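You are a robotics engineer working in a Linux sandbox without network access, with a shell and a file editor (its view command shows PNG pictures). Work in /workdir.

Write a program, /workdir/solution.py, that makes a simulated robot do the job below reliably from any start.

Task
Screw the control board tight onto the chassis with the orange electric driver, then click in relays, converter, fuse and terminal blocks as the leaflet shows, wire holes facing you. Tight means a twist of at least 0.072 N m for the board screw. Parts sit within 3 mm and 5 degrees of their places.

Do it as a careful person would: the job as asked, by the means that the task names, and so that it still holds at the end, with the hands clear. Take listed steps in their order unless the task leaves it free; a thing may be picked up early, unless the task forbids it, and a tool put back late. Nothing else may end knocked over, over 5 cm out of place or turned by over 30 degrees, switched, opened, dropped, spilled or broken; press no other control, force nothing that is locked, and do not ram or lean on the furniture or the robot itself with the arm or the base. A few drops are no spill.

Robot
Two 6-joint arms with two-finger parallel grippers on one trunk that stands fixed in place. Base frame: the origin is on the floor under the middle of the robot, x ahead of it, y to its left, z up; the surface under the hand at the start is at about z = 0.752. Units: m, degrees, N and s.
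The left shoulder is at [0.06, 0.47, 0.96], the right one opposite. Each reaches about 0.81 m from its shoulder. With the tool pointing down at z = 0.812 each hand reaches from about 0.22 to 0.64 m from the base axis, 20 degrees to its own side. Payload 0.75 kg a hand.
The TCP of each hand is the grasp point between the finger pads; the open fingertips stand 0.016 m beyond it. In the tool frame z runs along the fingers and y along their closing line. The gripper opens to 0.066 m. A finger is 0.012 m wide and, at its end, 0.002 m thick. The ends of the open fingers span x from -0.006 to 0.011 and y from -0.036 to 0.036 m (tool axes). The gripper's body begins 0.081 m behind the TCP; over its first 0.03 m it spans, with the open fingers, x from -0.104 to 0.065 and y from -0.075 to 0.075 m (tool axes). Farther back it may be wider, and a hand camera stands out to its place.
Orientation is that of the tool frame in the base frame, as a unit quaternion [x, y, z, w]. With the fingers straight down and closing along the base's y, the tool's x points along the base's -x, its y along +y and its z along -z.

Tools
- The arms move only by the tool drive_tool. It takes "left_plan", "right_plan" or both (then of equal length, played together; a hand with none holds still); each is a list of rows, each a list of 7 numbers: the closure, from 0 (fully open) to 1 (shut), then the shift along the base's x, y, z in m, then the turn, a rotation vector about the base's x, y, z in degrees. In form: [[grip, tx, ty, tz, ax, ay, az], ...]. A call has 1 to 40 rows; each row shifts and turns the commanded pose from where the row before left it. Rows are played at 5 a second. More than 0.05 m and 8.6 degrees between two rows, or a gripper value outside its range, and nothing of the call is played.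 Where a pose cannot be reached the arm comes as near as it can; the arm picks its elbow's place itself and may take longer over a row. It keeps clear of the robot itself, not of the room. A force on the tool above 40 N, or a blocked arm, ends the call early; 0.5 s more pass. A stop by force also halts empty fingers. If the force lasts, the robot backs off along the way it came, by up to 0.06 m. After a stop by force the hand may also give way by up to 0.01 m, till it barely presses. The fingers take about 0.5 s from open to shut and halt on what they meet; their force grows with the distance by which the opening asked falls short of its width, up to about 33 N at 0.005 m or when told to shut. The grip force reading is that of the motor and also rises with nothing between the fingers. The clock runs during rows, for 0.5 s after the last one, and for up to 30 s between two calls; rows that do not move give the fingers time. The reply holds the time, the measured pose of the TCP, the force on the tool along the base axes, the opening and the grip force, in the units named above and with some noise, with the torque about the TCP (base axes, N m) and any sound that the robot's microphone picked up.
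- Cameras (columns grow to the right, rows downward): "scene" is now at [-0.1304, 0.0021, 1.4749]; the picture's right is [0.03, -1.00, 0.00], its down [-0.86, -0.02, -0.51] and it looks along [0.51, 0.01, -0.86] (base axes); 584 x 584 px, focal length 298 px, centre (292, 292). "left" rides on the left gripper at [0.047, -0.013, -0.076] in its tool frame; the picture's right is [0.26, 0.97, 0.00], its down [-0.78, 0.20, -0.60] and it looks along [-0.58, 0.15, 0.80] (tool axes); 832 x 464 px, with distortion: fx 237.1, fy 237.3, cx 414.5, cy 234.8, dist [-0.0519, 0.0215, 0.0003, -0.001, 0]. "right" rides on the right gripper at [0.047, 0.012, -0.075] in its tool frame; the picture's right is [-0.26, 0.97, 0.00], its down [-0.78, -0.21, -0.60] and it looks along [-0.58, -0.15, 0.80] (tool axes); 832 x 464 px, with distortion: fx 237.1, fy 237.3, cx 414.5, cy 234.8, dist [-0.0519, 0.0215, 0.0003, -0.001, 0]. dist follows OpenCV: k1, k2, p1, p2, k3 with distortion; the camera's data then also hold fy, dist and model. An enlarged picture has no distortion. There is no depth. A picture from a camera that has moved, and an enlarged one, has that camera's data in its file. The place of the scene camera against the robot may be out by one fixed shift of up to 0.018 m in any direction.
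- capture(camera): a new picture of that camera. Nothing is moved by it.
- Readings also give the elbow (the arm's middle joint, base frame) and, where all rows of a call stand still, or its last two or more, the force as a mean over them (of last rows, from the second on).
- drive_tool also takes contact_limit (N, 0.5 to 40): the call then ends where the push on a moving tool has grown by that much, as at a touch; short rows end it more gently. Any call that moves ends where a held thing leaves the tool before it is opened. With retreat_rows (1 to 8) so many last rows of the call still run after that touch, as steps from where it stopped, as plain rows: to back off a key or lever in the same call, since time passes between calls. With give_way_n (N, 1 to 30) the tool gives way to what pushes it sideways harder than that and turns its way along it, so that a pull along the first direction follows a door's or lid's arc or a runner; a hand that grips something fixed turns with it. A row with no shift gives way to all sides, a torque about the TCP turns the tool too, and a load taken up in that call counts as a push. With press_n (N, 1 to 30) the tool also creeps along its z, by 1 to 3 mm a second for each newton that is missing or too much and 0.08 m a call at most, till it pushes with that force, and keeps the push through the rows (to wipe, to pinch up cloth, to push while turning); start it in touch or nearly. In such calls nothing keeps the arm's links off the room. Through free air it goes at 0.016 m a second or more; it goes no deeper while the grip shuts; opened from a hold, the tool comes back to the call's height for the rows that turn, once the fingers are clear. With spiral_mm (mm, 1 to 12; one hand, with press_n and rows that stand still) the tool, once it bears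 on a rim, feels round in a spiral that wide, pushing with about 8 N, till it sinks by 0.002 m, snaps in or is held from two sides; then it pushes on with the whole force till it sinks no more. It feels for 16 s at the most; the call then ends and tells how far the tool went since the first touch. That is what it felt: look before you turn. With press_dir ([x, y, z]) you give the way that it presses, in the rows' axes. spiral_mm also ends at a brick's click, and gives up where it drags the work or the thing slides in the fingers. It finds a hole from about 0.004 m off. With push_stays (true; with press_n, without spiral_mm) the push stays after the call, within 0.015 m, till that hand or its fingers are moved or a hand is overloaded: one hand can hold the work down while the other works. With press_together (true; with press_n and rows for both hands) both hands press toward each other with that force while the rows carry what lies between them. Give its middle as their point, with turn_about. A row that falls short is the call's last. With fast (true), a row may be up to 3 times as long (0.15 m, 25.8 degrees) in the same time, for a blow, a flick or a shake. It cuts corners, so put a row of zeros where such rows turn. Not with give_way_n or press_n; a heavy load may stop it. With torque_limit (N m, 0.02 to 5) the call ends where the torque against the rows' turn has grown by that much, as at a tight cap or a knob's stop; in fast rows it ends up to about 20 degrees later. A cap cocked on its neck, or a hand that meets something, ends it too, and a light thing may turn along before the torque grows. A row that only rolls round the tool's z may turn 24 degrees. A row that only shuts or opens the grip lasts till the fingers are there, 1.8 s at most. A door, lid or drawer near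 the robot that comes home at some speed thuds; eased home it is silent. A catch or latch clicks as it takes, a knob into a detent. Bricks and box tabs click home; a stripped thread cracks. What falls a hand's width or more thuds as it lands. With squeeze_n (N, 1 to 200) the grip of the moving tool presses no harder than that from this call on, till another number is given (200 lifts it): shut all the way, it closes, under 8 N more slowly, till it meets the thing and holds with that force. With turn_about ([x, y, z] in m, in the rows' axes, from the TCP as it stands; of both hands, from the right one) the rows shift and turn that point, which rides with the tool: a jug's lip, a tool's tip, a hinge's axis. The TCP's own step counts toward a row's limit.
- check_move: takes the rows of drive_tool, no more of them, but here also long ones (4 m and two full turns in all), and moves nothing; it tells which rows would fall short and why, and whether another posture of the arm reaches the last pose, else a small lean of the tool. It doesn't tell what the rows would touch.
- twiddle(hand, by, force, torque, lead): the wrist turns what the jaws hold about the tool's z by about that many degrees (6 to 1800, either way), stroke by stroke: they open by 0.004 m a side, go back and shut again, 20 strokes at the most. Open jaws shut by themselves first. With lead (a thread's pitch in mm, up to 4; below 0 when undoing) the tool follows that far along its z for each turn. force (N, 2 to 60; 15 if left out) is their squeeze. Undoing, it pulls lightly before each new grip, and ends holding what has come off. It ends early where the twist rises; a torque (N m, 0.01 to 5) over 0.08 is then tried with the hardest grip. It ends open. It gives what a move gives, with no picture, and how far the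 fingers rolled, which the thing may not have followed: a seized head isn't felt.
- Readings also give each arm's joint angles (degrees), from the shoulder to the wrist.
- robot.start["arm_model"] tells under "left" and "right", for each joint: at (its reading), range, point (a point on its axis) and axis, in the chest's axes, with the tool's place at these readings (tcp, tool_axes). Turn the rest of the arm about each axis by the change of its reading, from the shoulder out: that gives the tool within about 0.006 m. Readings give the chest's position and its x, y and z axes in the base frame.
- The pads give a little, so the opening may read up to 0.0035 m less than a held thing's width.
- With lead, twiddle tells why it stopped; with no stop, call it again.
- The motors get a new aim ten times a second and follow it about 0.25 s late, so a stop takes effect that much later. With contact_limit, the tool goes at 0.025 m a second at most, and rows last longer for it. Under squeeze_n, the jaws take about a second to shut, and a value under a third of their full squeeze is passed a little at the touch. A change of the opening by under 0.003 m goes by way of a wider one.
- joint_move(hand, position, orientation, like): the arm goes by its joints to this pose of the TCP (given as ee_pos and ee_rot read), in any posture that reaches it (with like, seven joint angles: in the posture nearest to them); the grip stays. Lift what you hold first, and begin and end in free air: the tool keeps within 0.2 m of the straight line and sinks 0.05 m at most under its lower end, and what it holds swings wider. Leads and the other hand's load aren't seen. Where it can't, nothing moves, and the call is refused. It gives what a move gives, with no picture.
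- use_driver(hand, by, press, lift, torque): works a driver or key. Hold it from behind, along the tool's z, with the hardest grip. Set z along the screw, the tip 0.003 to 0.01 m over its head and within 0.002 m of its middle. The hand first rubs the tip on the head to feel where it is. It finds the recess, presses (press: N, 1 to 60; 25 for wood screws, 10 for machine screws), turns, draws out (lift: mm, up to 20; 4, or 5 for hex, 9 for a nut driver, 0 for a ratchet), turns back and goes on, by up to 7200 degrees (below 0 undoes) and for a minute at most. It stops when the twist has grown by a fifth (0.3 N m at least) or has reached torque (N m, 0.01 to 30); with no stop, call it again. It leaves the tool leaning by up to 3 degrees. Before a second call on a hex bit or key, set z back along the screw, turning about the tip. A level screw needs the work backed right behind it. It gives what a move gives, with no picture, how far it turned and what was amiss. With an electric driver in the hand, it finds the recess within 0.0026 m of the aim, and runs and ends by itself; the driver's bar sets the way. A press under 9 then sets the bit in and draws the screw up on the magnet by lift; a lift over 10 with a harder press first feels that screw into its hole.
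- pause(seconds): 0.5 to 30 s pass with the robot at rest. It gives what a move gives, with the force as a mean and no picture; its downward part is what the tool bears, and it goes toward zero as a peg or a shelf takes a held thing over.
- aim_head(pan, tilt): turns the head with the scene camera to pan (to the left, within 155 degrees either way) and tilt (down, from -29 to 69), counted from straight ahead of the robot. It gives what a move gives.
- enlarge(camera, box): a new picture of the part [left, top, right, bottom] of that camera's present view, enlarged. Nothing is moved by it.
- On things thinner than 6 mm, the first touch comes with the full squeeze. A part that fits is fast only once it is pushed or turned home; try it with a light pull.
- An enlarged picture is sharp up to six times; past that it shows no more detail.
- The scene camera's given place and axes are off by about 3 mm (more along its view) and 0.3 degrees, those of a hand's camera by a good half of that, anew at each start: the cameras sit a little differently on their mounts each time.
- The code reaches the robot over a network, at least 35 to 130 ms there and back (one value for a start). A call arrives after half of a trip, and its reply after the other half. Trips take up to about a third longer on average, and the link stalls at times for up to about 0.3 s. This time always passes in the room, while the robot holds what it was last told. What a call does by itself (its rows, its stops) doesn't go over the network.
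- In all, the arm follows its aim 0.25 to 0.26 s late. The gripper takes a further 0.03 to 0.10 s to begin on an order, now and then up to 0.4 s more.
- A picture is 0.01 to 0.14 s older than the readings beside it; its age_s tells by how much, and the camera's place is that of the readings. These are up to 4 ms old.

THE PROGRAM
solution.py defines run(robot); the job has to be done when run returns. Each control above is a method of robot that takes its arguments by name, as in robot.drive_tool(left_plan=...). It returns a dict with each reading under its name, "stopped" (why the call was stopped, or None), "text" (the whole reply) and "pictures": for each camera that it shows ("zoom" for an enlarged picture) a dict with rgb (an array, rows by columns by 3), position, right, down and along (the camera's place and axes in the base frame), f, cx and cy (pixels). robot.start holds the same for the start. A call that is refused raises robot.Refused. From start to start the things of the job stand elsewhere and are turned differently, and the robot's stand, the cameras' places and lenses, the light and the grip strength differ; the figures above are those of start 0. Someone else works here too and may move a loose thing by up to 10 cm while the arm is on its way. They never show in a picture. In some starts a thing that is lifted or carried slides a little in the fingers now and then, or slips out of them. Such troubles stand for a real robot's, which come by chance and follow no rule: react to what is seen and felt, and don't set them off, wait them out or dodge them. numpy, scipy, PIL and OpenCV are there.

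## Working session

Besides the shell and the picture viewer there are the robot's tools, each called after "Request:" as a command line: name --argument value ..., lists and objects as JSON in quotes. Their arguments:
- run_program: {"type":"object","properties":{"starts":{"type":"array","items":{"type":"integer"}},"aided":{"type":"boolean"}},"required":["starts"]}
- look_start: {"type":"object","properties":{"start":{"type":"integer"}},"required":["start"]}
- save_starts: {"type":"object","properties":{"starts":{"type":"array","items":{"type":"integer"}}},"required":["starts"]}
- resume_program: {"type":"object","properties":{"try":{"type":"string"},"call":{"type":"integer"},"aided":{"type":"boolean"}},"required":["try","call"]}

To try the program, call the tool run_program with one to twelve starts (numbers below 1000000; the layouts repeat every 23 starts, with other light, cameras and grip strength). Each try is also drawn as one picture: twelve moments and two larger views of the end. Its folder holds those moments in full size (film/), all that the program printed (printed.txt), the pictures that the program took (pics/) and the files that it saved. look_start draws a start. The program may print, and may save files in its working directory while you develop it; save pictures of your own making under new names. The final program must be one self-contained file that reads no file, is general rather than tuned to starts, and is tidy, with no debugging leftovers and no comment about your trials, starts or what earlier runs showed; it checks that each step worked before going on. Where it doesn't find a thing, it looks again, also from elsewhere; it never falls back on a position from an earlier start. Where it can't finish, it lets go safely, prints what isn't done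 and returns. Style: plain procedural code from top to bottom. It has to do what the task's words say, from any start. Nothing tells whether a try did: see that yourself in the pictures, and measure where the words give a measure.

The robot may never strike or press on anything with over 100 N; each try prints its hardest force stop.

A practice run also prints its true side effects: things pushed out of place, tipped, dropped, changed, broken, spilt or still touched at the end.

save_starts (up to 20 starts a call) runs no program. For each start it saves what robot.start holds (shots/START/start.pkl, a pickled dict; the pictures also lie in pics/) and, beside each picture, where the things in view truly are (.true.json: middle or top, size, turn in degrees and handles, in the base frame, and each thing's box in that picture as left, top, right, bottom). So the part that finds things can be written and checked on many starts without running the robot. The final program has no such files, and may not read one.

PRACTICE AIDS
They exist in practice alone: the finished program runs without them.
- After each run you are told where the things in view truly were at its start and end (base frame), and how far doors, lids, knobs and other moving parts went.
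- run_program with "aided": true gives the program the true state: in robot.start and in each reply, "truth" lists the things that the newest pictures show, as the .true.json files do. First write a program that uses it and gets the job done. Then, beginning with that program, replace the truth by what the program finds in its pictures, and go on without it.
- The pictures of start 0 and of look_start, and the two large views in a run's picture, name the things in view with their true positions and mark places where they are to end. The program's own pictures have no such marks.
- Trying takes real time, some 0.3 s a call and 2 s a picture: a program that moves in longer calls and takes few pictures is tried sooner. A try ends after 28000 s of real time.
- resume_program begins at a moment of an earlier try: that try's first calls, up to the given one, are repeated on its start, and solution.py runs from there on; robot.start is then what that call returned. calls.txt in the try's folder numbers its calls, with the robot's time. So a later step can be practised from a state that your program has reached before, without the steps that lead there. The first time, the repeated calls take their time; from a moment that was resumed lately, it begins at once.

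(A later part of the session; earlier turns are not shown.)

```bash
cd /workdir && cat src/c_vis.py src/d_models.py
```

```text
# ------------------------------------------------------------------ fitting edge models to pictures
# An edge model is an array with one row for each sample point on an edge of a thing.

AT, ALONG, INWARD, FACE_A, FACE_B, TONE = (slice(i, i + 3) for i in range(0, 18, 3))
LIGHT, CREASE, SPAN = 18, 19, 20


def tone(rgb):
    """Brightness and two opponent colours, on a logarithmic scale."""
    mix = np.array([[1 / 3, 1 / 3, 1 / 3], [0.707, -0.707, 0], [0.408, 0.408, -0.816]], np.float32)
    return np.log(np.asarray(rgb, np.float32) + 14) @ mix.T


def edge_rows(points, along, inward, face_a, face_b, colour, length, crease=0):
    rows = np.zeros((len(points), 21))
    rows[:, AT], rows[:, ALONG], rows[:, INWARD] = points, along, inward
    rows[:, FACE_A], rows[:, FACE_B] = face_a, face_b
    rows[:, TONE], rows[:, LIGHT] = tone(COLOURS[colour][0]), COLOURS[colour][1]
    rows[:, CREASE], rows[:, SPAN] = crease, length / max(len(points), 1)
    return rows


def line_edge(start, end, inward, face_a, face_b, colour, count, crease=0):
    start, end = np.asarray(start, float), np.asarray(end, float)
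    points = start + np.outer((np.arange(count) + 0.75) / (count + 0.5), end - start)
    return edge_rows(points, unit(end - start), inward, face_a, face_b, colour, norm(end - start), crease)


def rectangle_edges(centre, size, colour, count, inside=1, axes=(X, Y, Z)):
    """A flat rectangle of that colour; with inside -1, a window in that colour."""
    rows = []
    for i in (0, 1):
        for side in (-1, 1):
            middle, half = centre + side * axes[i] * size[i] / 2, axes[1 - i] * size[1 - i] / 2
            rows.append(line_edge(middle - half, middle + half, -side * inside * axes[i],
                                  axes[2], axes[2], colour, count))
    return np.vstack(rows)


def circle_edges(centre, radius, colour, count, inside=1):
    angles = np.arange(count) * 2 * np.pi / count
    outward = np.c_[np.cos(angles), np.sin(angles), np.zeros(count)]
    return edge_rows(centre + radius * outward, np.cross(Z, outward), -inside * outward, Z, Z, colour,
                     2 * np.pi * radius)


def box_edges(foot, size, colour, count, crease=0):
    """The twelve edges of a box that stands with the middle of its bottom at foot."""
    axes, rows = np.eye(3), []
    for i, j, k in ((0, 1, 2), (1, 2, 0), (2, 0, 1)):
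        for a in (-1, 1):
            for b in (-1, 1):
                middle = foot + (Z * size[2] + a * axes[i] * size[i] + b * axes[j] * size[j]) / 2
                half = axes[k] * size[k] / 2
                rows.append(line_edge(middle - half, middle + half, -a * axes[i] - b * axes[j], a * axes[i],
                                      b * axes[j], colour, np.resize(count, 3)[k], crease))
    return np.vstack(rows)


def turned_edges(profile, colour, count, flat=0.0, sides=24):
    """The outline of a body turned from (radius, height) pairs; flat draws it out to a rounded square."""
    angles = (np.arange(2 * sides) + 1) * np.pi / sides
    around = np.c_[np.cos(angles), np.sin(angles), 0 * angles]
    outward, before, after = around[::2], np.roll(around[1::2], 1, 0), around[1::2]
    profile = np.asarray(profile) * MM
    slopes = unit(np.diff(profile, axis=0))
    rings = [np.sign(outward) * flat + outward * r + Z * z for r, z in profile]
    rows = []
    for i, (dr, dz) in enumerate(slopes):
        normal = outward * dz - Z * dr
        length = norm(profile[i + 1] - profile[i])
        steps = round(count * length / np.ptp(profile[:, 1])) if abs(dz) > 0.1 else 0
        for share in (np.arange(steps) + 0.5) / max(steps, 1):
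            rows.append(edge_rows(rings[i] * (1 - share) + rings[i + 1] * share, outward * dr + Z * dz, -normal,
                                  before * dz - Z * dr, after * dz - Z * dr, colour, sides * length / steps))
        if i:
            below = outward * slopes[i - 1, 1] - Z * slopes[i - 1, 0]
            rows.append(edge_rows(rings[i], np.cross(Z, outward), -normal - below, normal, below, colour,
                                  2 * np.pi * profile[i, 0]))
            for way in (X, Y, -X, -Y) if flat else ():
                a, b = way * dz - Z * dr, way * slopes[i - 1, 1] - Z * slopes[i - 1, 0]
                middle, half = way * (flat + profile[i, 0]) + Z * profile[i, 1], np.cross(Z, way) * flat
                rows.append(line_edge(middle - half, middle + half, -a - b, a, b, colour, count // 3))
    return np.vstack(rows)


def moved_edges(edges, frame):
    edges = edges.copy()
    edges[:, AT] = carry(frame, edges[:, AT])
    for columns in (ALONG, INWARD, FACE_A, FACE_B):
        edges[:, columns] = edges[:, columns] @ frame[:3, :3].T
    return edges


def solid(foot, size, frame=None):
    """A box as its centre frame and half sizes; foot is the middle of its bottom."""
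    centre = pose(np.asarray(foot, float) + Z * size[2] / 2)
    return (centre if frame is None else frame @ centre), np.asarray(size, float) / 2


def placed(solids, frame):
    return [(frame @ centre, half) for centre, half in solids]


def project(picture, points):
    local = (np.asarray(points) - picture["frame"][:3, 3]) @ picture["frame"][:3, :3]
    return local[..., :2] / np.maximum(local[..., 2:], 1e-3) * picture["f"] + picture["centre"]


def rays(picture, pixels):
    flat = (np.asarray(pixels, float) - picture["centre"]) / picture["f"]
    return unit(np.concatenate([flat, np.ones_like(flat[..., :1])], -1) @ picture["frame"][:3, :3].T)


def on_level(picture, pixels, height):
    """Where the pixels' rays meet a level plane."""
    eye, way = picture["frame"][:3, 3], rays(picture, pixels)
    return eye + way * ((height - eye[2]) / np.minimum(way[..., 2:], -1e-3))


def sample(image, pixels):
    flat = np.asarray(pixels, np.float32).reshape(-1, 2)
    padded = np.resize(flat, (-(-len(flat) // 1024), 1024, 2))
    values = cv2.remap(image, padded, None, cv2.INTER_LINEAR, borderMode=cv2.BORDER_CONSTANT)
    return values.reshape((-1,) + image.shape[2:])[:len(flat)].reshape(np.shape(pixels)[:-1] + image.shape[2:])


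def packed(solids):
    return np.reshape([centre for centre, _ in solids], (-1, 4, 4)), np.reshape([half for _, half in solids], (-1, 3))


def hidden(eye, points, solids):
    """Which points have one of the solids between them and the eye."""
    if not len(points):
        return np.zeros(0, bool)
    centres, halves = packed(solids)
    middle = points.mean(0)
    near = norm(np.cross(centres[:, :3, 3] - middle, unit(eye - middle))) < norm(halves) + norm(points - middle).max()
    centres, halves = centres[near], halves[near, None]
    start = (points - centres[:, None, :3, 3]) @ centres[:, :3, :3]
    way = (eye - points) @ centres[:, :3, :3] + 1e-12
    a, b = (-halves - start) / way, (halves - start) / way
    enter = np.maximum(np.minimum(a, b).max(-1), 0)
    return ((np.minimum(np.maximum(a, b).min(-1), 1) - enter) * norm(way) > 0.3 * MM).any(0)


def visible_edges(picture, model, frame, blockers=()):
    """The model's samples that the picture shows, their outward normals in it, and which are creases."""
    edges, eye = model["edges"], picture["frame"][:3, 3]
    view = unit(carry(inverse(frame), eye) - edges[:, AT])
    a, b = (view * edges[:, FACE_A]).sum(1), (view * edges[:, FACE_B]).sum(1)
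    flat = (edges[:, FACE_A] == edges[:, FACE_B]).all(1)
    crease = ~flat & (np.minimum(a, b) > 0.2) & (edges[:, CREASE] > 0)
    points = carry(frame, edges[:, AT])
    pixels = project(picture, points)
    along = (project(picture, carry(frame, edges[:, AT] + 1e-4 * edges[:, ALONG])) - pixels) / 1e-4
    apart = np.arange(len(edges)) * 0.618 % 1 < norm(along) * edges[:, SPAN] / 3.5
    facing = np.where(flat, a > 0.15, crease | (a * b < 0))
    keep = np.flatnonzero(facing & apart & (sample(picture["free"], pixels) > 250))
    keep = keep[~hidden(eye, points[keep], placed(model.get("solids", []), frame) + list(blockers))]
    edges, pixels, along = edges[keep], pixels[keep], unit(along[keep])
    inward = project(picture, carry(frame, edges[:, AT] + 1e-4 * edges[:, INWARD])) - pixels
    normals = along[:, ::-1] * [1, -1]
    return keep, normals * -np.sign((normals * inward).sum(1))[:, None], crease[keep]


def edge_strength(edges, inner, outer, backdrop):
    """How much nearer to an edge's own colour its inner side is than its outer side. Bare metal has no colour of its
    own: there it counts how much more the inner side stands out from the backdrop."""
    scale = np.stack([edges[..., LIGHT], 1 + 0 * edges[..., LIGHT], 1 + 0 * edges[..., LIGHT]], -1)
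    coloured = norm((outer - edges[..., TONE]) * scale) - norm((inner - edges[..., TONE]) * scale)
    return np.where(edges[..., LIGHT] > 0, coloured, norm(inner - backdrop) - norm(outer - backdrop))


def match_edges(picture, model, frame, reach, blockers=()):
    """For each visible sample, the nearest fitting edge within reach (pixels) along its normal."""
    keep, normals, crease = visible_edges(picture, model, frame, blockers)
    if not len(keep):
        return keep, np.zeros((0, 2)), normals, np.zeros(0)
    edges = model["edges"][keep]
    pixels = project(picture, carry(frame, edges[:, AT]))
    steps = np.arange(-reach - 4, reach + 4.1)
    line = pixels[:, None] + steps[:, None] * normals[:, None]
    sideways = normals[:, None, ::-1] * [1.2, -1.2]
    profile = sample(picture["rgb"], np.stack([line - sideways, line, line + sideways])).mean(0)
    tones = tone(profile)
    inner, outer = tones[:, 2:-6], tones[:, 6:-2]
    shade = np.abs(inner - outer)[..., 0] * np.exp(-(norm((outer - inner)[..., 1:]) / 0.3) ** 2)
    strength = np.where(crease[:, None], shade, edge_strength(edges[:, None], inner, outer, tones[:, -1:]))
    slope = norm(profile[:, 2:] - profile[:, :-2])
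    peak = (slope[:, 3:-3] >= slope[:, 2:-4]) & (slope[:, 3:-3] >= slope[:, 4:-2])
    score = np.tanh(strength / 0.35) * peak * np.exp(-0.5 * (steps[4:-4] / reach) ** 2)
    best, row = score.argmax(1), np.arange(len(keep))
    window = slope[row[:, None], best[:, None] + np.arange(1, 6)]
    window = np.clip(np.minimum(window, window[:, 2:3]) - 0.4 * window[:, 2:3], 1e-9, None)
    offset = steps[4:-4][best] + window @ np.arange(-2, 3) / window.sum(1)
    weight = np.clip((score[row, best] - 0.12) / 0.25, 0, 1)
    return keep, pixels + offset[:, None] * normals, normals, weight


def fit(pictures, model, frame, sigma, reaches=(10, 6, 4, 3), blockers=(), centre=None, prior=None):
    """Refine a thing's frame in one or more pictures; sigma tells how far it may lie from the prior."""
    prior = frame if prior is None else prior
    centre = prior[:3, 3] if centre is None else centre
    information = np.diag(sigma ** -2.0)
    for reach in reaches:
        matches = [match_edges(picture, model, frame, reach, blockers) for picture in pictures]
        weight = np.concatenate([match[3] for match in matches])
        for cut in (reach, reach / 2, reach / 4):
            rows, misses = [], []
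            for picture, (keep, found, normals, _) in zip(pictures, matches):
                points = carry(frame, model["edges"][keep, AT])
                local = carry(inverse(picture["frame"]), points)
                pull = np.c_[normals, -(normals * local[:, :2]).sum(1) / local[:, 2]] * picture["f"] / local[:, 2:]
                pull = pull @ picture["frame"][:3, :3].T
                rows.append(np.c_[pull, np.cross(points - centre, pull)])
                misses.append(((found - project(picture, points)) * normals).sum(1))
            rows, miss = np.vstack(rows), np.concatenate(misses)
            trust = weight / (1 + (miss / cut) ** 2) ** 2 / max(1, cut) ** 2
            total = rows.T @ (rows * trust[:, None]) + information
            pull = rows.T @ (trust * miss) - information @ twist_between(prior, frame, centre)
            frame = nudged(frame, np.linalg.solve(total, pull), centre)
    hits = int(((np.abs(miss) < 1.3) & (weight > 0.3)).sum())
    return {"frame": frame, "hits": hits, "shown": len(miss), "share": hits / max(len(miss), 1),
            "covariance": np.linalg.inv(total)}


def rank_frames(picture, model, frames, blur, blockers=()):
    """A coarse score for each of many frames that all show the thing much as the first does."""
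    keep, normals, crease = visible_edges(picture, model, frames[0], blockers)
    some = np.flatnonzero(~crease)[::max(1, len(keep) // 250)]
    if not len(some):
        return np.zeros(len(frames))
    edges, normals, frames = model["edges"][keep[some]], normals[some], np.asarray(frames)
    if ("soft", blur) not in picture:
        picture["soft", blur] = cv2.GaussianBlur(tone(picture["rgb"]), (0, 0), blur * 0.6)
    pixels = project(picture, edges[:, AT] @ frames[:, :3, :3].transpose(0, 2, 1) + frames[:, None, :3, 3])
    sides = [sample(picture["soft", blur], pixels + side * blur * normals) for side in (-1, 1, 2.5)]
    free = sample(picture["free"], pixels) > 250
    return (np.tanh(edge_strength(edges, *sides) / 0.35) * free).mean(1)


def search(pictures, model, frame, sigma, blockers=(), centre=None, tries=3):
    """Like fit, for a thing that may lie many pixels from where it is expected."""
    centre = frame[:3, 3] if centre is None else centre
    twists = np.vstack([np.zeros(6), np.random.default_rng(0).normal(size=(3000, 6)) * sigma * 1.2])
    frames = np.tile(np.eye(4), (len(twists), 1, 1))
    frames[:, :3, :3] = Rotation.from_rotvec(twists[:, 3:]).as_matrix()
    frames[:, :3, 3] = centre + twists[:, :3]
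    frames = frames @ shifted(frame, -centre)
    scores, widest = np.zeros(len(frames)), 2
    for picture in pictures:
        shown = model["edges"][visible_edges(picture, model, frame, blockers)[0][::5], AT]
        if len(shown):
            pixels = np.array([project(picture, carry(other, shown)) for other in frames[:20]])
            blur = int(np.clip(np.median(norm(pixels - pixels[0])) / 3.5, 2, 9))
            scores += rank_frames(picture, model, frames, blur, blockers)
            widest = max(widest, blur)
    reaches = (2 * widest + 2, widest + 4, widest + 2, 4, 3)
    fits = [fit(pictures, model, frames[i], sigma, reaches, blockers, centre, frame)
            for i in np.argsort(-scores)[:tries]]
    return max(fits, key=lambda found: found["hits"])


# ------------------------------------------------------------------ what the things look like (sizes in mm)

# Colour under even light, and how much its brightness counts beside its hue.
COLOURS = {"mat": ((95, 130, 168), 0.2), "board": ((28, 130, 58), 0.15), "white": ((230, 228, 226), 0.7),
           "black": ((24, 24, 25), 0.5), "teal": ((72, 117, 108), 0.3), "steel": ((118, 125, 142), 0.3),
           "yellow": ((210, 170, 32), 0.1), "green": ((62, 125, 52), 0.2), "grey": ((112, 114, 120), 0.3),
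           "orange": ((190, 85, 26), 0.1), "blue": ((32, 68, 150), 0.2), "red": ((160, 28, 32), 0.1),
           "metal": ((150, 150, 152), 0), "tray": ((48, 47, 50), 0.4), "pale": ((190, 190, 190), 0.25)}
MAT = 0.74
DECK_FRONT, DECK_TOP = 0.195, 0.828     # the plate that carries the arms

# Colour, size and socket height of the parts as they sit on the board: x away from the robot, y to its left.
PARTS = {"blue relay": ("blue", (28, 21, 35), 10), "yellow relay": ("yellow", (28, 21, 35), 10),
         "converter": ("pale", (25, 40, 18), 8), "fuse": ("red", (12, 28, 26), 11),
         "green terminal block": ("green", (14, 40, 22), 9), "grey terminal block": ("grey", (14, 26, 22), 9),
         "orange terminal block": ("orange", (14, 20, 22), 9)}
# The leaflet's plan, in its order.
SOCKETS = [("blue relay", 48.3, 56.3), ("yellow relay", 48.3, 19), ("yellow relay", 48.3, -19),
           ("blue relay", 48.3, -56.3), ("converter", -1.8, 58.1), ("fuse", -1.8, -55.3),
           ("green terminal block", -57, 48), ("grey terminal block", -57, -6), ("orange terminal block", -57, -52.2)]
SOCKET_FLOOR = 2.7
SCREW_HOLES = [(63, 100), (-63, 100), (63, -100), (-63, -100)]
PINS = [(18, -100), (18, 100)]
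WEIGHTS = {"board": 2.0, "driver": 2.5}
HANDLED = ("board", "driver", "screw", *PARTS)


def mm(*numbers):
    return np.array(numbers, float) * MM


def new_model(edges, solids, colour, middle, size, rests):
    """middle and size tell where the colour is; rests are the ways that it can lie: (turn, height of the middle
    over the ground, degrees round the vertical after which it looks the same)."""
    edges = np.vstack(edges)
    return {"edges": edges, "solids": solids, "colour": colour, "middle": mm(*middle), "size": size * MM,
            "small": size < 50, "radius": norm(edges[:, AT] - mm(*middle)).max(), "rests": rests}


def board_model():
    edges, solids = [rectangle_edges(0 * Z, mm(150, 220), "board", 40)], [solid(mm(0, 0, -1.6), mm(150, 220, 1.6))]
    for x, y in SCREW_HOLES + PINS:
        edges += [circle_edges(mm(x, y, 0.1), 5.1 * MM, "white", 32),
                  circle_edges(mm(x, y, 0.1), 3 * MM, "white", 24, -1)]
    for kind, x, y in SOCKETS:
        colour, size, height = PARTS[kind]
        size = mm(size[0] + 4.6, size[1] + 4.6, height)
        edges.append(box_edges(mm(x, y, 0), size, colour if "terminal" in kind else "black", (8, 8, 2)))
        solids.append(solid(mm(x, y, 0), size))
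    edges.append(rectangle_edges(mm(-2, 0, 28), mm(9.3, 34.4), "yellow", 6))
    solids += [solid(mm(-2, 0, 0), mm(13, 34.4, 28)), solid(mm(-2, 0, 0), mm(27, 24, 22))]
    return new_model(edges, solids, "board", (0, 0, 0), 185, [(np.eye(3), 21.6, 360)])


def chassis_model():
    edges = [box_edges(mm(0, 0, -12), mm(228, 307, 12), "black", (30, 30, 0)),
             rectangle_edges(0 * Z, mm(220.6, 300.4), "teal", 30),
             box_edges(0 * Z, mm(170, 250, 11.8), "steel", (30, 30, 0))]
    solids = [solid(mm(0, 0, -12), mm(228, 307, 12))]
    for a in (1, -1):
        solids += [solid(mm(a * 83.8, 0, 0), mm(2.4, 250, 11.8)), solid(mm(0, a * 123.8, 0), mm(170, 2.4, 11.8))]
        for b in (1, -1):
            for foot, size in ((mm(a * 91.9, b * 90, 0), mm(11.3, 23.4, 6.6)),
                               (mm(a * 60, b * 131.8, 0), mm(23.4, 11.3, 6.6))):
                edges.append(box_edges(foot, size, "white", (4, 4, 0)))
    edges += [circle_edges(mm(x, y, 18.5), 2.16 * MM, "black", 12) for x, y in SCREW_HOLES]
    solids += [solid(mm(x, y, 0), mm(9, 9, 18.3)) for x, y in SCREW_HOLES]
    solids += [solid(mm(x, y, 0), mm(6, 6, 27)) for x, y in PINS]
    return new_model(edges, solids, "steel", (0, 0, 0), 220, [(np.eye(3), 12, 180)])


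def box_model(colour, size, topples=False):
    x, y, z = size
    rests = [(np.eye(3), z / 2, 180)] + topples * [(turn(Y, 90), x / 2, 180), (turn(X, 90), y / 2, 180)]
    return new_model([box_edges(0 * Z, mm(*size), colour, 10 if topples else 24, topples)], [solid(0 * Z, mm(*size))],
                     colour, (0, 0, z / 2), norm(size) * 0.7, rests)


def holder_model():
    """The driver stands in the hole at +y, a hand screwdriver in the other one."""
    model = box_model("black", (70, 190, 70))
    model["solids"].append(solid(mm(0, -43, 0), mm(36, 36, 198)))
    return model


def tray_model(x, y):
    solids = [solid(0 * Z, mm(x, y, 4))]
    for side in (-1, 1):
        solids += [solid(mm(side * (x - 5) / 2, 0, 0), mm(5, y, 6)), solid(mm(0, side * (y - 5) / 2, 0), mm(x, 5, 6))]
    return new_model([box_edges(0 * Z, mm(x, y, 6), "tray", (16, 30, 0))], solids, "tray", (0, 0, 4), (x + y) / 2,
                     [(np.eye(3), 4, 180)])


def leaflet_model():
    """A sheet that leans back from its lower edge."""
    up = turn(Y, 30) @ Z
    edges = [rectangle_edges(up * 0.1485 + Z * 0.006, mm(297, 420), "white", 40, axes=(up, Y, np.cross(up, Y)))]
    solids = [(pose(up * 0.1485 + mm(6, 0, 2), turn(Y, 30)), mm(6, 212, 152)), solid(mm(150, 0, 0), mm(80, 424, 190))]
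    return new_model(edges, solids, "white", (74, 0, 135), 380, [(np.eye(3), 135, 360)])


def screw_model():
    """The tip is the origin."""
    profile = [(0, 0), (2.1, 0), (2.45, 0.5), (2.45, 16), (4.5, 16), (4.5, 18.5), (3.2, 20), (0, 20)]
    solids = [solid(0 * Z, mm(3.4, 3.4, 16)), solid(mm(0, 0, 16), mm(6.4, 6.4, 3))]
    return new_model([turned_edges(profile, "metal", 30, sides=32)], solids, "metal", (0, 0, 12), 15,
                     [(np.eye(3), 12, 1), (turn(Y, 82), 4, 360)])


def driver_model():
    """The tip of the bit is the origin."""
    handle = [(0, 112), (0.1, 112), (3, 112.8), (5.2, 115), (6, 118), (6, 214), (5.2, 217), (3, 219.2), (0.1, 220),
              (0, 220)]
    bit = [(0, 0), (0.6, 0), (3, 6), (3, 22), (3.5, 22), (3.5, 84)]
    solids = [solid(0 * Z, mm(1, 1, 86)), solid(mm(0, 0, 86), mm(24, 24, 26)), solid(mm(-5, 0, 98.0), mm(51.1, 7.7, 8.3)),
              solid(mm(0, 0, 114), mm(38, 38, 104))]
    edges = [turned_edges(handle, "orange", 36, 15 * MM), turned_edges(bit, "metal", 60),
             box_edges(mm(-22.0, 0, 98.0), mm(17.1, 7.7, 8.3), "red", 4),
             *(rectangle_edges(way * 21.1 * MM + Z * 0.158, mm(27, 64.5), "black", 10, axes=(X, Z, way)) for way in (Y, -Y))]
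    return new_model(edges, solids, "orange", (0, 0, 166), 75,
                     [(np.eye(3), 172, 360), (turn(X, 90), 21, 360), (turn(X, -90), 21, 360)])


def finger_outline(opening, back):
    """The four long edges of both fingers, at these distances from the tips: [finger, edge, distance, xyz]."""
    tips = np.array([[-1.4, -0.1, 15.7], [8.2, -0.1, 15.7], [-1.4, 2.8, 15.7], [8.2, 2.8, 15.7]]) * MM
    slopes = np.array([[-0.348, 0.095, -1], [0.28, 0.095, -1], [-0.3, 0.403, -1], [0.213, 0.403, -1]])
    finger = tips[:, None] + slopes[:, None] * np.asarray(back)[:, None] + Y * opening / 2
    return np.array([finger, finger * [1, -1, 1]])


def finger_model(opening):
    edges = []
    for finger in finger_outline(opening, mm(0, 32)):
        edges += [line_edge(*finger[0], X, -Z, -Z, "black", 16), line_edge(*finger[3], -X, -Z, -Z, "black", 16),
                  line_edge(finger[0, 0] + X * MM, finger[1, 0] - X * MM, -Z, -Z, -Z, "black", 6)]
    return {"edges": np.vstack(edges)}


# In the order in which they are looked for.
MODELS = {"chassis": chassis_model(), "holder": holder_model(), "driver": driver_model(), "leaflet": leaflet_model(),
          "board": board_model(), "board rest": box_model("black", (140, 170, 20)),
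          "terminal tray": tray_model(77, 231), "relay tray": tray_model(122, 261),
          "screw plate": box_model("grey", (40, 130, 12)),
          **{kind: box_model(*PARTS[kind][:2], True) for kind in PARTS}, "screw": screw_model()}
```

```bash
cd /workdir && cat src/e_look.py src/f_move.py
```

```text
# ------------------------------------------------------------------ taking pictures

def given_frame(shot):
    axes = np.c_[shot["right"], shot["down"], shot["along"]]
    return pose(shot["position"], Rotation.from_matrix(axes).as_matrix())


def as_picture(shot, frame, gains=1.0):
    free = np.zeros(shot["rgb"].shape[:2], np.uint8)
    free[4:-4, 4:-4] = 255
    return {"rgb": (shot["rgb"] * gains).astype(np.float32), "free": free, "frame": frame, "f": shot["f"],
            "centre": np.array([shot["cx"], shot["cy"]]) - 0.5}


def colour_distance(tones, colour):
    return norm((tones - tone(COLOURS[colour][0])) * np.float32([COLOURS[colour][1], 1, 1]))


def mat_gains(rgb):
    """The factors that give the bench's mat its proper colour, or None where too little of it shows."""
    pixels = rgb[::4, ::4].reshape(-1, 3).astype(np.float32)
    gains = np.ones(3)
    for limit in (0.3, 0.15):
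        mat = colour_distance(tone(pixels * gains), "mat") < limit
        if mat.mean() < 0.04:
            return None
        gains = COLOURS["mat"][0] / np.median(pixels[mat], 0)
    return gains


def zoom_box(view, points, focal):
    """The part of a camera's view that holds the points and is enlarged to this focal length at most."""
    whole = np.array(view["free"].shape[::-1])
    pixels = np.clip(project(view, points), 0, whole)
    size = whole * np.clip((np.ptp(pixels, axis=0) / whole).max(), max(view["f"] / focal, 1 / 6), 1)
    corner = np.clip((pixels.min(0) + pixels.max(0) - size) / 2, 0, whole - size)
    return np.r_[corner, corner + size].round(2).tolist()


def around(points, reach):
    """Points that lie this far from the given ones, to all six sides."""
    return (np.reshape(points, (-1, 1, 3)) + np.vstack([np.eye(3), -np.eye(3)]) * reach).reshape(-1, 3)


def corners(box):
    return carry(box[0], np.array([(a, b, c) for a in (-1, 1) for b in (-1, 1) for c in (-1, 1)]) * box[1])


def paint(mask, picture, points, value):
    """Fill the outline that the points have in the picture, if they lie before the camera."""
    if carry(inverse(picture["frame"]), points)[:, 2].min() > 2 * MM:
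        pixels = np.clip(project(picture, points), -2e4, 2e4).round().astype(np.int32)
        cv2.fillConvexPoly(mask, cv2.convexHull(pixels), value)
    return mask


def mask_arm(picture, arm):
    hand = hand_frame(arm)
    for finger in finger_outline(arm["opening"], mm(0, 80)):
        paint(picture["free"], picture, carry(hand, around(finger, 1.5 * MM)), 0)
    for box in placed(gripper_solids(arm), hand) + link_solids(arm, arm["q"]):
        paint(picture["free"], picture, corners(box), 0)


def scene_picture(job, points):
    view = job["scene"]
    shot = job["robot"].enlarge(camera="scene", box=zoom_box(view, points, 1800))["pictures"]["zoom"]
    picture = as_picture(shot, view["frame"], job["gains"])
    for arm in job["arms"]:
        mask_arm(picture, arm)
    return picture


def hand_picture(job, arm, points=None, focal=700):
    """A picture from a hand's camera, the whole view or the part round the points, with the fingers masked."""
    view = dict(arm["view"], frame=hand_frame(arm) @ arm["mount"])
    box = [0, 0, *view["free"].shape[::-1]] if points is None else zoom_box(view, points, focal)
    shot = job["robot"].enlarge(camera=arm["name"], box=box)["pictures"]["zoom"]
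    arm["q"] = sharpen_joints(arm, arm["q"], given_frame(shot) @ inverse(arm["given mount"]))
    if arm["gains"] is None:
        arm["gains"] = mat_gains(shot["rgb"])
    picture = as_picture(shot, hand_frame(arm) @ arm["mount"], 1.0 if arm["gains"] is None else arm["gains"])
    picture["whole"] = picture["free"].copy()
    for finger in finger_outline(arm["opening"], mm(0, 75)):
        paint(picture["free"], picture, carry(hand_frame(arm), around(finger, 1.2 * MM)), 0)
    mask_arm(picture, other_arm(job, arm))
    return picture


def standing(job, but=()):
    """The things whose places are known and that no hand holds."""
    out = [*but, *(arm["load"] for arm in job["arms"])]
    return [thing for thing in job["things"] if thing["frame"] is not None and not any(thing is o for o in out)]


def solids_of(things):
    return [box for thing in things for box in placed(thing["model"]["solids"], thing["frame"])]


def load_solids(arm, q=None):
    return placed(arm["load"]["model"]["solids"], hand_frame(arm, q) @ arm["hold"]) if arm["load"] else []


def gripper_solids(arm):
    """Camera, rail, bracket and motor in the tool frame."""
    return [solid(mm(52, -12.5 * arm["side"], -98), mm(28, 30, 33)), solid(mm(2, 0, -125), mm(64, 150, 44)),
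            solid(mm(-66, 0, -135), mm(76, 50, 52)), solid(mm(0, 0, -215), mm(80, 80, 90))]


def finger_solids(opening):
    solids = []
    for near, far in ((0, 10), (10, 24), (24, 45), (45, 70)):
        for finger in finger_outline(opening, mm(near, far)).reshape(2, -1, 3):
            low, high = finger.min(0) - Z * 0.027 * (far == 70), finger.max(0)
            solids.append((pose((low + high) / 2), (high - low) / 2))
    return solids


def link_solids(arm, q):
    points = chain(arm, q)[2]
    solids = []
    for start, end in ((points[1], points[2]), (points[2], points[3])):
        along, across = unit(end - start), turn(Z, q[0])[:, 1]
        solids.append((pose((start + end) / 2, np.c_[np.cross(across, along), across, along]), mm(40, 45, 175)))
    return solids


def arm_solids(arm, q=None):
    q = arm["q"] if q is None else q
    return placed(gripper_solids(arm) + finger_solids(arm["opening"]), hand_frame(arm, q)) + link_solids(arm, q)


def other_arm(job, arm):
    return job["arms"][arm is job["arms"][0]]


def hand_doubt(arm):
    """Standard deviations of the hand's true frame."""
    slope = error_slope(arm)
    return np.sqrt(np.diag(slope @ arm["doubt"] @ slope.T) + spread(0.7, 0.2) ** 2)


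def landmarks(job, loose=False, but=()):
    """The edges of the chassis and of what sits on it, as one model; if asked, also of the loose board and parts."""
    marks = [thing for thing in standing(job, but) if thing["kind"] == "chassis"
             or thing["kind"] in ("board", *PARTS) and (loose or thing["seat"])]
    return {"edges": np.vstack([moved_edges(thing["model"]["edges"], thing["frame"]) for thing in marks]),
            "solids": blockers_for(job)}


def blockers_for(job, but=()):
    """All that may hide something from a camera."""
    solids = solids_of(standing(job, but))
    for arm in job["arms"]:
        solids += [] if any(arm["load"] is thing for thing in but) else load_solids(arm)
    return solids


def sight(job, arm):
    """Learn where the hand truly is from the known things in its camera; tells whether that worked."""
    picture = hand_picture(job, arm)
    hand, doubt = hand_frame(arm), hand_doubt(arm)
    world = landmarks(job)
    if doubt[3:].max() > np.radians(0.5):
        start = search([picture], landmarks(job, True), np.eye(4), doubt, (), hand[:3, 3], 5)["frame"]
    else:
        start = fit([picture], world, np.eye(4), 2 * doubt, (12, 8, 6, 5), (), hand[:3, 3])["frame"]
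    found = fit([picture], world, start, spread(10, 3), (4, 3), (), hand[:3, 3])
    good = found["hits"] > 40 and found["share"] > 0.45
    good = good and learn_error(arm, inverse(found["frame"]) @ hand, found["covariance"])
    note("sight", arm["name"], found["hits"], found["share"], good, twist_between(hand, hand_frame(arm)) / spread(1, 1))  # DEV
    sketch(job, picture, world, found["frame"])  # DEV
    return good


def pin_down(job, picture, point):
    """Correct a picture's frame by the known things that it shows round a point. The chassis has some play in its
    fixture, so over the seated board only that counts."""
    board = things_of(job, "board")[0]
    over_board = board["seat"] and norm(point[:2] - board["frame"][:2, 3]) < 0.15
    world = landmarks(job, but=things_of(job, "chassis") if over_board else ())
    found = fit([picture], world, np.eye(4), spread(0.7, 0.15), (8, 5, 3, 3), (), point)
    if found["share"] < 0.6:
        other = search([picture], world, np.eye(4), spread(2, 0.4), (), point)
        found = other if other["hits"] > 1.2 * found["hits"] else found
    note("pin", found["hits"], found["share"], twist_between(np.eye(4), found["frame"], point) / spread(1, 1))  # DEV
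    if found["hits"] > 25 and found["share"] > 0.4:
        picture["frame"] = inverse(found["frame"]) @ picture["frame"]
    return picture


def learn_mount(arm, pictures):
    """Find where the camera truly sits on the hand from the fingers in its pictures."""
    views = [dict(picture, frame=arm["given mount"], free=picture["whole"]) for picture in pictures]
    found = fit(views, finger_model(arm["opening"]), np.eye(4), spread(1.5, 0.12), (14, 10, 8, 6, 4, 3))
    note("mount", arm["name"], found["hits"], found["share"], twist_between(np.eye(4), found["frame"]) / spread(1, 1))  # DEV
    if found["share"] > 0.4:
        arm["mount"] = inverse(found["frame"]) @ arm["given mount"]
    return found["share"] > 0.4


# ------------------------------------------------------------------ moving

class Trouble(Exception):
    """A step didn't work."""


def lag(arm, q, way):
    """How far the soft joints come to rest from their aim after turning that way (-1 to 1)."""
    load = gravity_levers(arm, q)
    sag = load * [0, 1.25, 0.9, 0.3, 0.3, 0] + arm["bias"][0]
    if arm["load"] and arm["load"]["kind"] in WEIGHTS:
        sag -= WEIGHTS[arm["load"]["kind"]] * jacobian(arm, q)[2] / JOINT_STIFFNESS
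    friction = [0.14, 0.2, 0.1, 0.1, 0.1, 0.12] + np.abs(load) * [0, 0.55, 0, 0, 0, 0] + arm["bias"][1]
    return sag - friction * way


def learn_lag(arm, wanted, way):
    miss = np.clip(arm["q"] - wanted, -1, 1) * np.abs(way)
    arm["bias"] = np.clip(arm["bias"] + [0.2 * miss, -0.15 * miss * way], [[-1], [-0.1]], [[1], [0.6]])


def play(job, arm, aims, grips=None, **options):
    """Send joint aims to the arm as rows of drive_tool."""
    grips = [arm["grip"]] * len(aims) if grips is None else grips
    for first in range(0, len(aims), 40):
        rows = []
        for aim, grip in zip(aims[first:first + 40], grips[first:]):
            step = twist_between(chain(arm, arm["aim"])[0], chain(arm, aim)[0]).round(9)
            rows.append([float(grip), *step[:3].tolist(), *np.degrees(step[3:]).tolist()])
            arm["aim"], arm["grip"] = np.array(aim), grip
        reply = take_readings(job, job["robot"].drive_tool(**{arm["name"] + "_plan": rows}, **options))
        job["heard"] += str(reply.get("heard") or "")
        if reply["stopped"] or "out of reach" in reply["text"] or np.abs(arm["q"] - arm["aim"]).max() > 14:
            note("out of step", arm["name"], arm["q"], arm["aim"])  # DEV
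            arm["aim"], arm["in step"] = arm["q"] - lag(arm, arm["q"], 0), False
            break
    for each in job["arms"]:
        if each["load"] and each["opening"] < 2 * MM:
            lost, each["load"] = each["load"], None
            lost["frame"] = None
            raise Trouble("the " + lost["kind"] + " has left the " + each["name"] + " hand")
    return reply


def paced(arm, aims, speed):
    """Rows that lead smoothly from the first of these aims through the others; speed is in m/s."""
    fine = [aims[0]]
    for a, b in zip(aims, aims[1:]):
        fine.extend(np.linspace(a, b, int(np.abs(b - a).max() / 3) + 2)[1:])
    frames = [chain(arm, q)[0] for q in fine]
    steps = np.array([twist_between(a, b) for a, b in zip(frames, frames[1:])])
    effort = np.max([norm(steps[:, :3]), 0.3 * norm(steps[:, 3:]), 0.02 * speed * np.abs(np.diff(fine, axis=0)).max(1)], 0)
    clock = np.r_[0, np.cumsum(effort + 1e-9)]
    count = int(clock[-1] / (0.2 * speed)) + 1
    pace = np.r_[0.5, np.ones(count - 1), 0.5] if clock[-1] > 0.02 else np.ones(count)
    times = np.cumsum(pace) / pace.sum() * clock[-1]
    return list(np.array([np.interp(times, clock, column) for column in np.transpose(fine)]).T)


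def get_in_step(job, arm):
    """Tell the arm to be where it is, so that its aim is known exactly."""
    aim = np.clip(arm["q"] - lag(arm, arm["q"], 0), JOINT_LOW, JOINT_HIGH)
    tool = chain(arm, aim)[0]
    try:
        take_readings(job, job["robot"].joint_move(
            hand=arm["name"], position=tool[:3, 3].tolist(), like=np.insert(aim * arm["signs"], 2, 0).tolist(),
            orientation=Rotation.from_matrix(tool[:3, :3]).as_quat().tolist()))
        arm["aim"], arm["in step"] = aim, True
    except job["robot"].Refused as refusal:
        print("The", arm["name"], "arm goes on from its reading:", refusal)


def line_joints(arm, q, goal, spare=0):
    """Postures along the straight way to the goal frame, or None."""
    start, route = hand_frame(arm, q), [q]
    twist = twist_between(start, goal)
    count = int(max(norm(twist[:3]) / 0.012, norm(twist[3:]) / 0.05)) + 1
    for share in np.arange(1, count + 1) / count:
        q = joints_for(arm, nudged(start, twist * share), q, spare)
        if q is None or np.abs(q - route[-1]).max() > 25:
            return None
        route.append(q)
    return route


def glide(job, arm, goal, speed=0.05, learn=True, **options):
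    """Move the hand along a straight line."""
    route = line_joints(arm, arm["q"], goal)
    if route is None:
        raise Trouble("the " + arm["name"] + " hand doesn't reach")
    ways = np.tanh(np.diff(route, axis=0) / 0.05)
    aims = [q - lag(arm, q, way) for q, way in zip(route, [ways[0], *ways])]
    rows = paced(arm, [arm["aim"], aims[0]], 0.15) + paced(arm, aims, speed)
    reply = play(job, arm, rows + rows[-1:], **options)
    if learn and arm["in step"]:
        learn_lag(arm, route[-1], ways[-1])
    note("glide miss", twist_between(goal, hand_frame(arm)) / spread(1, 1), arm["force"])  # DEV
    return reply


def settle(job, arm, goal, within):
    """Glide to the goal, and again if the hand comes to rest too far from it."""
    if not arm["in step"]:
        get_in_step(job, arm)
    for _ in range(3):
        glide(job, arm, goal)
        if norm((hand_frame(arm) - goal)[:3, 3] * [1, 1, 0.6]) < within:
            break


def push(job, arm, goal, force, rest=1, stir=0.0):
    """Move to the goal, or till something is in the way, and bear down there with about this force; with stir, the
    aim then goes twice round a circle of that radius."""
    q, deeper = (joints_for(arm, shifted(goal, -Z * depth), arm["q"]) for depth in (0, 2 * MM))
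    if q is None or deeper is None:
        raise Trouble("the " + arm["name"] + " hand doesn't reach")
    way = np.tanh((deeper - arm["q"]) / 0.05)
    tip = chain(arm, q)[0] @ (arm["hold"] if arm["load"] else np.eye(4))
    start, end = arm["q"] - lag(arm, arm["q"], way), q - lag(arm, q, way)
    beyond = end - force * jacobian(arm, q, tip[:3, 3])[2] / JOINT_STIFFNESS
    rows = paced(arm, [arm["aim"], start], 0.15) + paced(arm, [start, end], 0.02) + paced(arm, [end, beyond], 0.04)
    sideways = np.degrees(np.linalg.pinv(jacobian(arm, q), 0.02)[:, :3])
    rows += [beyond + sideways @ turn(Z, angle)[:, 0] * stir for angle in range(0, 720, 60) if stir]
    reply = play(job, arm, rows + [beyond] * rest)
    note("push", force, twist_between(goal, hand_frame(arm), tip[:3, 3]) / spread(1, 1), arm["force"])  # DEV
    return reply


def set_opening(job, arm, width, **options):
    return play(job, arm, [arm["aim"]], [float(np.clip(1 - width / 0.066, 0, 1))], **options)


def skin(solids, step):
    """Points all over the solids."""
    points = [np.zeros((0, 3))]
    for centre, half in solids:
        grid = np.stack(np.meshgrid(*(np.linspace(-1, 1, int(2 * h / step) + 2) for h in half)), -1).reshape(-1, 3)
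        points.append(carry(centre, grid[np.abs(grid).max(1) == 1] * half))
    return np.vstack(points)


def distances(points, obstacles):
    """From each of the packed solids to each point; below zero inside."""
    centres, halves = obstacles
    beyond = np.abs((points - centres[:, None, :3, 3]) @ centres[:, :3, :3]) - halves[:, None]
    return norm(np.maximum(beyond, 0)) + np.minimum(beyond.max(-1), 0)


def gap(points, obstacles):
    """The least distance between points and packed solids, up to 4 cm."""
    middle = points.mean(0, keepdims=True)
    near = distances(middle, obstacles)[:, 0] < norm(points - middle).max() + 0.04
    return distances(points, (obstacles[0][near], obstacles[1][near])).min(initial=0.04)


def hand_shape(arm, opening, load=()):
    """Groups of points in the tool frame, each with the room that it needs beyond the fingers'."""
    fingers = finger_outline(opening, mm(0, 4, 9, 15, 22, 30, 40, 52, 70))
    fingers = np.concatenate([fingers, (fingers[:, ::2] + fingers[:, 1::2]) / 2], 1).reshape(-1, 3)
    shape = [(fingers, 0), (skin(gripper_solids(arm), 0.035), 4 * MM)]
    return shape + [(skin(load, 0.025), 0)] if load else shape


def present_shape(arm):
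    return hand_shape(arm, arm["opening"], placed(arm["load"]["model"]["solids"], arm["hold"]) if arm["load"] else ())


def clearance(arm, q, shape, obstacles):
    hand, joints = hand_frame(arm, q), chain(arm, q)[2]
    forearm = gap(np.linspace(joints[2], joints[3], 10), (obstacles[0], obstacles[1] + 0.05))
    return min(forearm, *(gap(carry(hand, points), obstacles) - room for points, room in shape))


def obstacles_for(job, arm=None, but=()):
    """The things on the bench, packed; for an arm, the other arm and its load as well."""
    solids = solids_of(standing(job, but))
    if arm:
        other = other_arm(job, arm)
        solids += arm_solids(other) + ([] if any(other["load"] is thing for thing in but) else load_solids(other))
    return packed(solids)


def raised(arm, q, height, fold=0):
    """The posture with the hand about that much higher and, by fold degrees of the elbow, nearer."""
    angle = np.degrees(height / max(norm(chain(arm, q)[2][3, :2] - arm["shoulder"][:2]), 0.3))
    fold = np.clip(135 - q[2], 0, fold)
    wrist = (angle - fold / 2) * np.cos(np.radians(q[3]))
    return np.clip(q + [0, -angle - fold / 2, fold, 0, wrist, 0], JOINT_LOW, JOINT_HIGH)


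def route_room(arm, route, shape, obstacles, enough):
    """By how much a route keeps more room than it should; gives up below enough."""
    postures = np.array(route[:1] + paced(arm, route, 0.1))
    points = np.array([chain(arm, q)[0][:3, 3] for q in postures])
    gone = np.r_[0, np.cumsum(norm(np.diff(points, axis=0)))]
    first, last = (clearance(arm, q, shape, obstacles) for q in (route[0], route[-1]))
    wanted = np.minimum(0.022, np.minimum(first + 0.12 * gone, last + 0.12 * (gone[-1] - gone)) - 3 * MM)
    room = 1.0
    for i in np.argsort(np.arange(len(postures)) * 0.618 % 1):
        room = min(room, clearance(arm, postures[i], shape, obstacles) - wanted[i])
        if room < enough:
            break
    return room


def find_route(job, arm, goal):
    shape, obstacles, start = present_shape(arm), obstacles_for(job, arm), arm["q"]
    heights = [hand_frame(arm, q)[2, 3] for q in (start, goal)]
    best, best_room = None, -0.008
    for extra, fold in [(None, 0), (0.01, 0), (0.04, 0), (0.08, 0), (0.03, 40), (0.14, 0), (0.08, 70), (0.22, 0),
                        (0.2, 50), (0.3, 20)]:
        route = [start, goal] if extra is None else [
            start, *(raised(arm, q, max(heights) + extra - z, fold) for q, z in zip((start, goal), heights)), goal]
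        room = route_room(arm, route, shape, obstacles, best_room)
        if room > best_room:
            best, best_room = route, room
        if room > 0:
            break
    return best


def travel(job, arm, goal, opening=0.066):
    """Move through free air to a posture; the other arm makes way if it has to. Empty fingers go to the opening."""
    if not arm["in step"]:
        get_in_step(job, arm)
    if not arm["load"]:
        arm["grip"], arm["opening"] = 1 - opening / 0.066, max(opening, arm["opening"])
    other = other_arm(job, arm)
    movable = not other["load"] and not is_parked(other) and goal is not arm["park"]
    crowded = movable and clearance(arm, goal, present_shape(arm), packed(arm_solids(other))) < 0.025
    route = None if crowded else find_route(job, arm, goal)
    if route is None and movable:
        park(job, other)
        route = find_route(job, arm, goal)
    if route is None:
        raise Trouble("there is no free way for the " + arm["name"] + " arm")
    way = np.tanh((route[-1] - route[-2]) / 0.05)
    aims = [arm["aim"]] + [q - lag(arm, q, 0) for q in route[1:-1]] + [goal - lag(arm, goal, way)]
    rows = paced(arm, aims, 0.13 if arm["load"] and arm["load"]["kind"] in WEIGHTS else 0.2)
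    if play(job, arm, rows + rows[-1:])["stopped"]:
        raise Trouble("the " + arm["name"] + " arm was stopped on its way")


def is_parked(arm):
    return np.abs(arm["q"] - arm["park"]).max() < 5


def park(job, arm):
    if not is_parked(arm):
        travel(job, arm, arm["park"])


def pointing(arm, point, tilt=0, spin=0):
    """A tool frame at the point: fingers down, tilted away from the shoulder, camera on the shoulder's side."""
    out = point - arm["shoulder"]
    return pose(point, turn(Z, np.degrees(np.arctan2(out[1], out[0])) + spin) @ turn(Y, 180 - tilt))


def sees(arm, q, points, blockers):
    """Whether the hand's camera has a clear view of the points in this posture."""
    hand = hand_frame(arm, q)
    camera = hand @ arm["mount"]
    local = carry(inverse(camera), points)
    framed = np.all(np.abs(local[:, :2]) < local[:, 2:] * [0.8, 0.6]) and local[:, 2].max() < 0.42
    return framed and not hidden(camera[:3, 3], points, blockers + placed(finger_solids(0.066), hand)).any()


def viewpoint(job, arm, point, reach, slopes, spins=(0, 25, -25, 50, -50), suits=None):
    """A posture in which the camera has the point between the open fingers, looking down by one of the slopes."""
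    shape, obstacles = hand_shape(arm, 0.066), obstacles_for(job, arm)
    eye = arm["mount"][:3, 3]
    for slope in slopes:
        for spin in spins:
            for distance in (reach, 1.3 * reach):
                frame = pointing(arm, point, 66 - slope, spin) @ pose(-eye - unit(Z * 0.03 - eye) * distance)
                q = joints_for(arm, frame, spare=1)
                if q is not None and abs(q[4]) > 12 and clearance(arm, q, shape, obstacles) > 0.028:
                    if suits is None or suits(q):
                        return q
    return None
```

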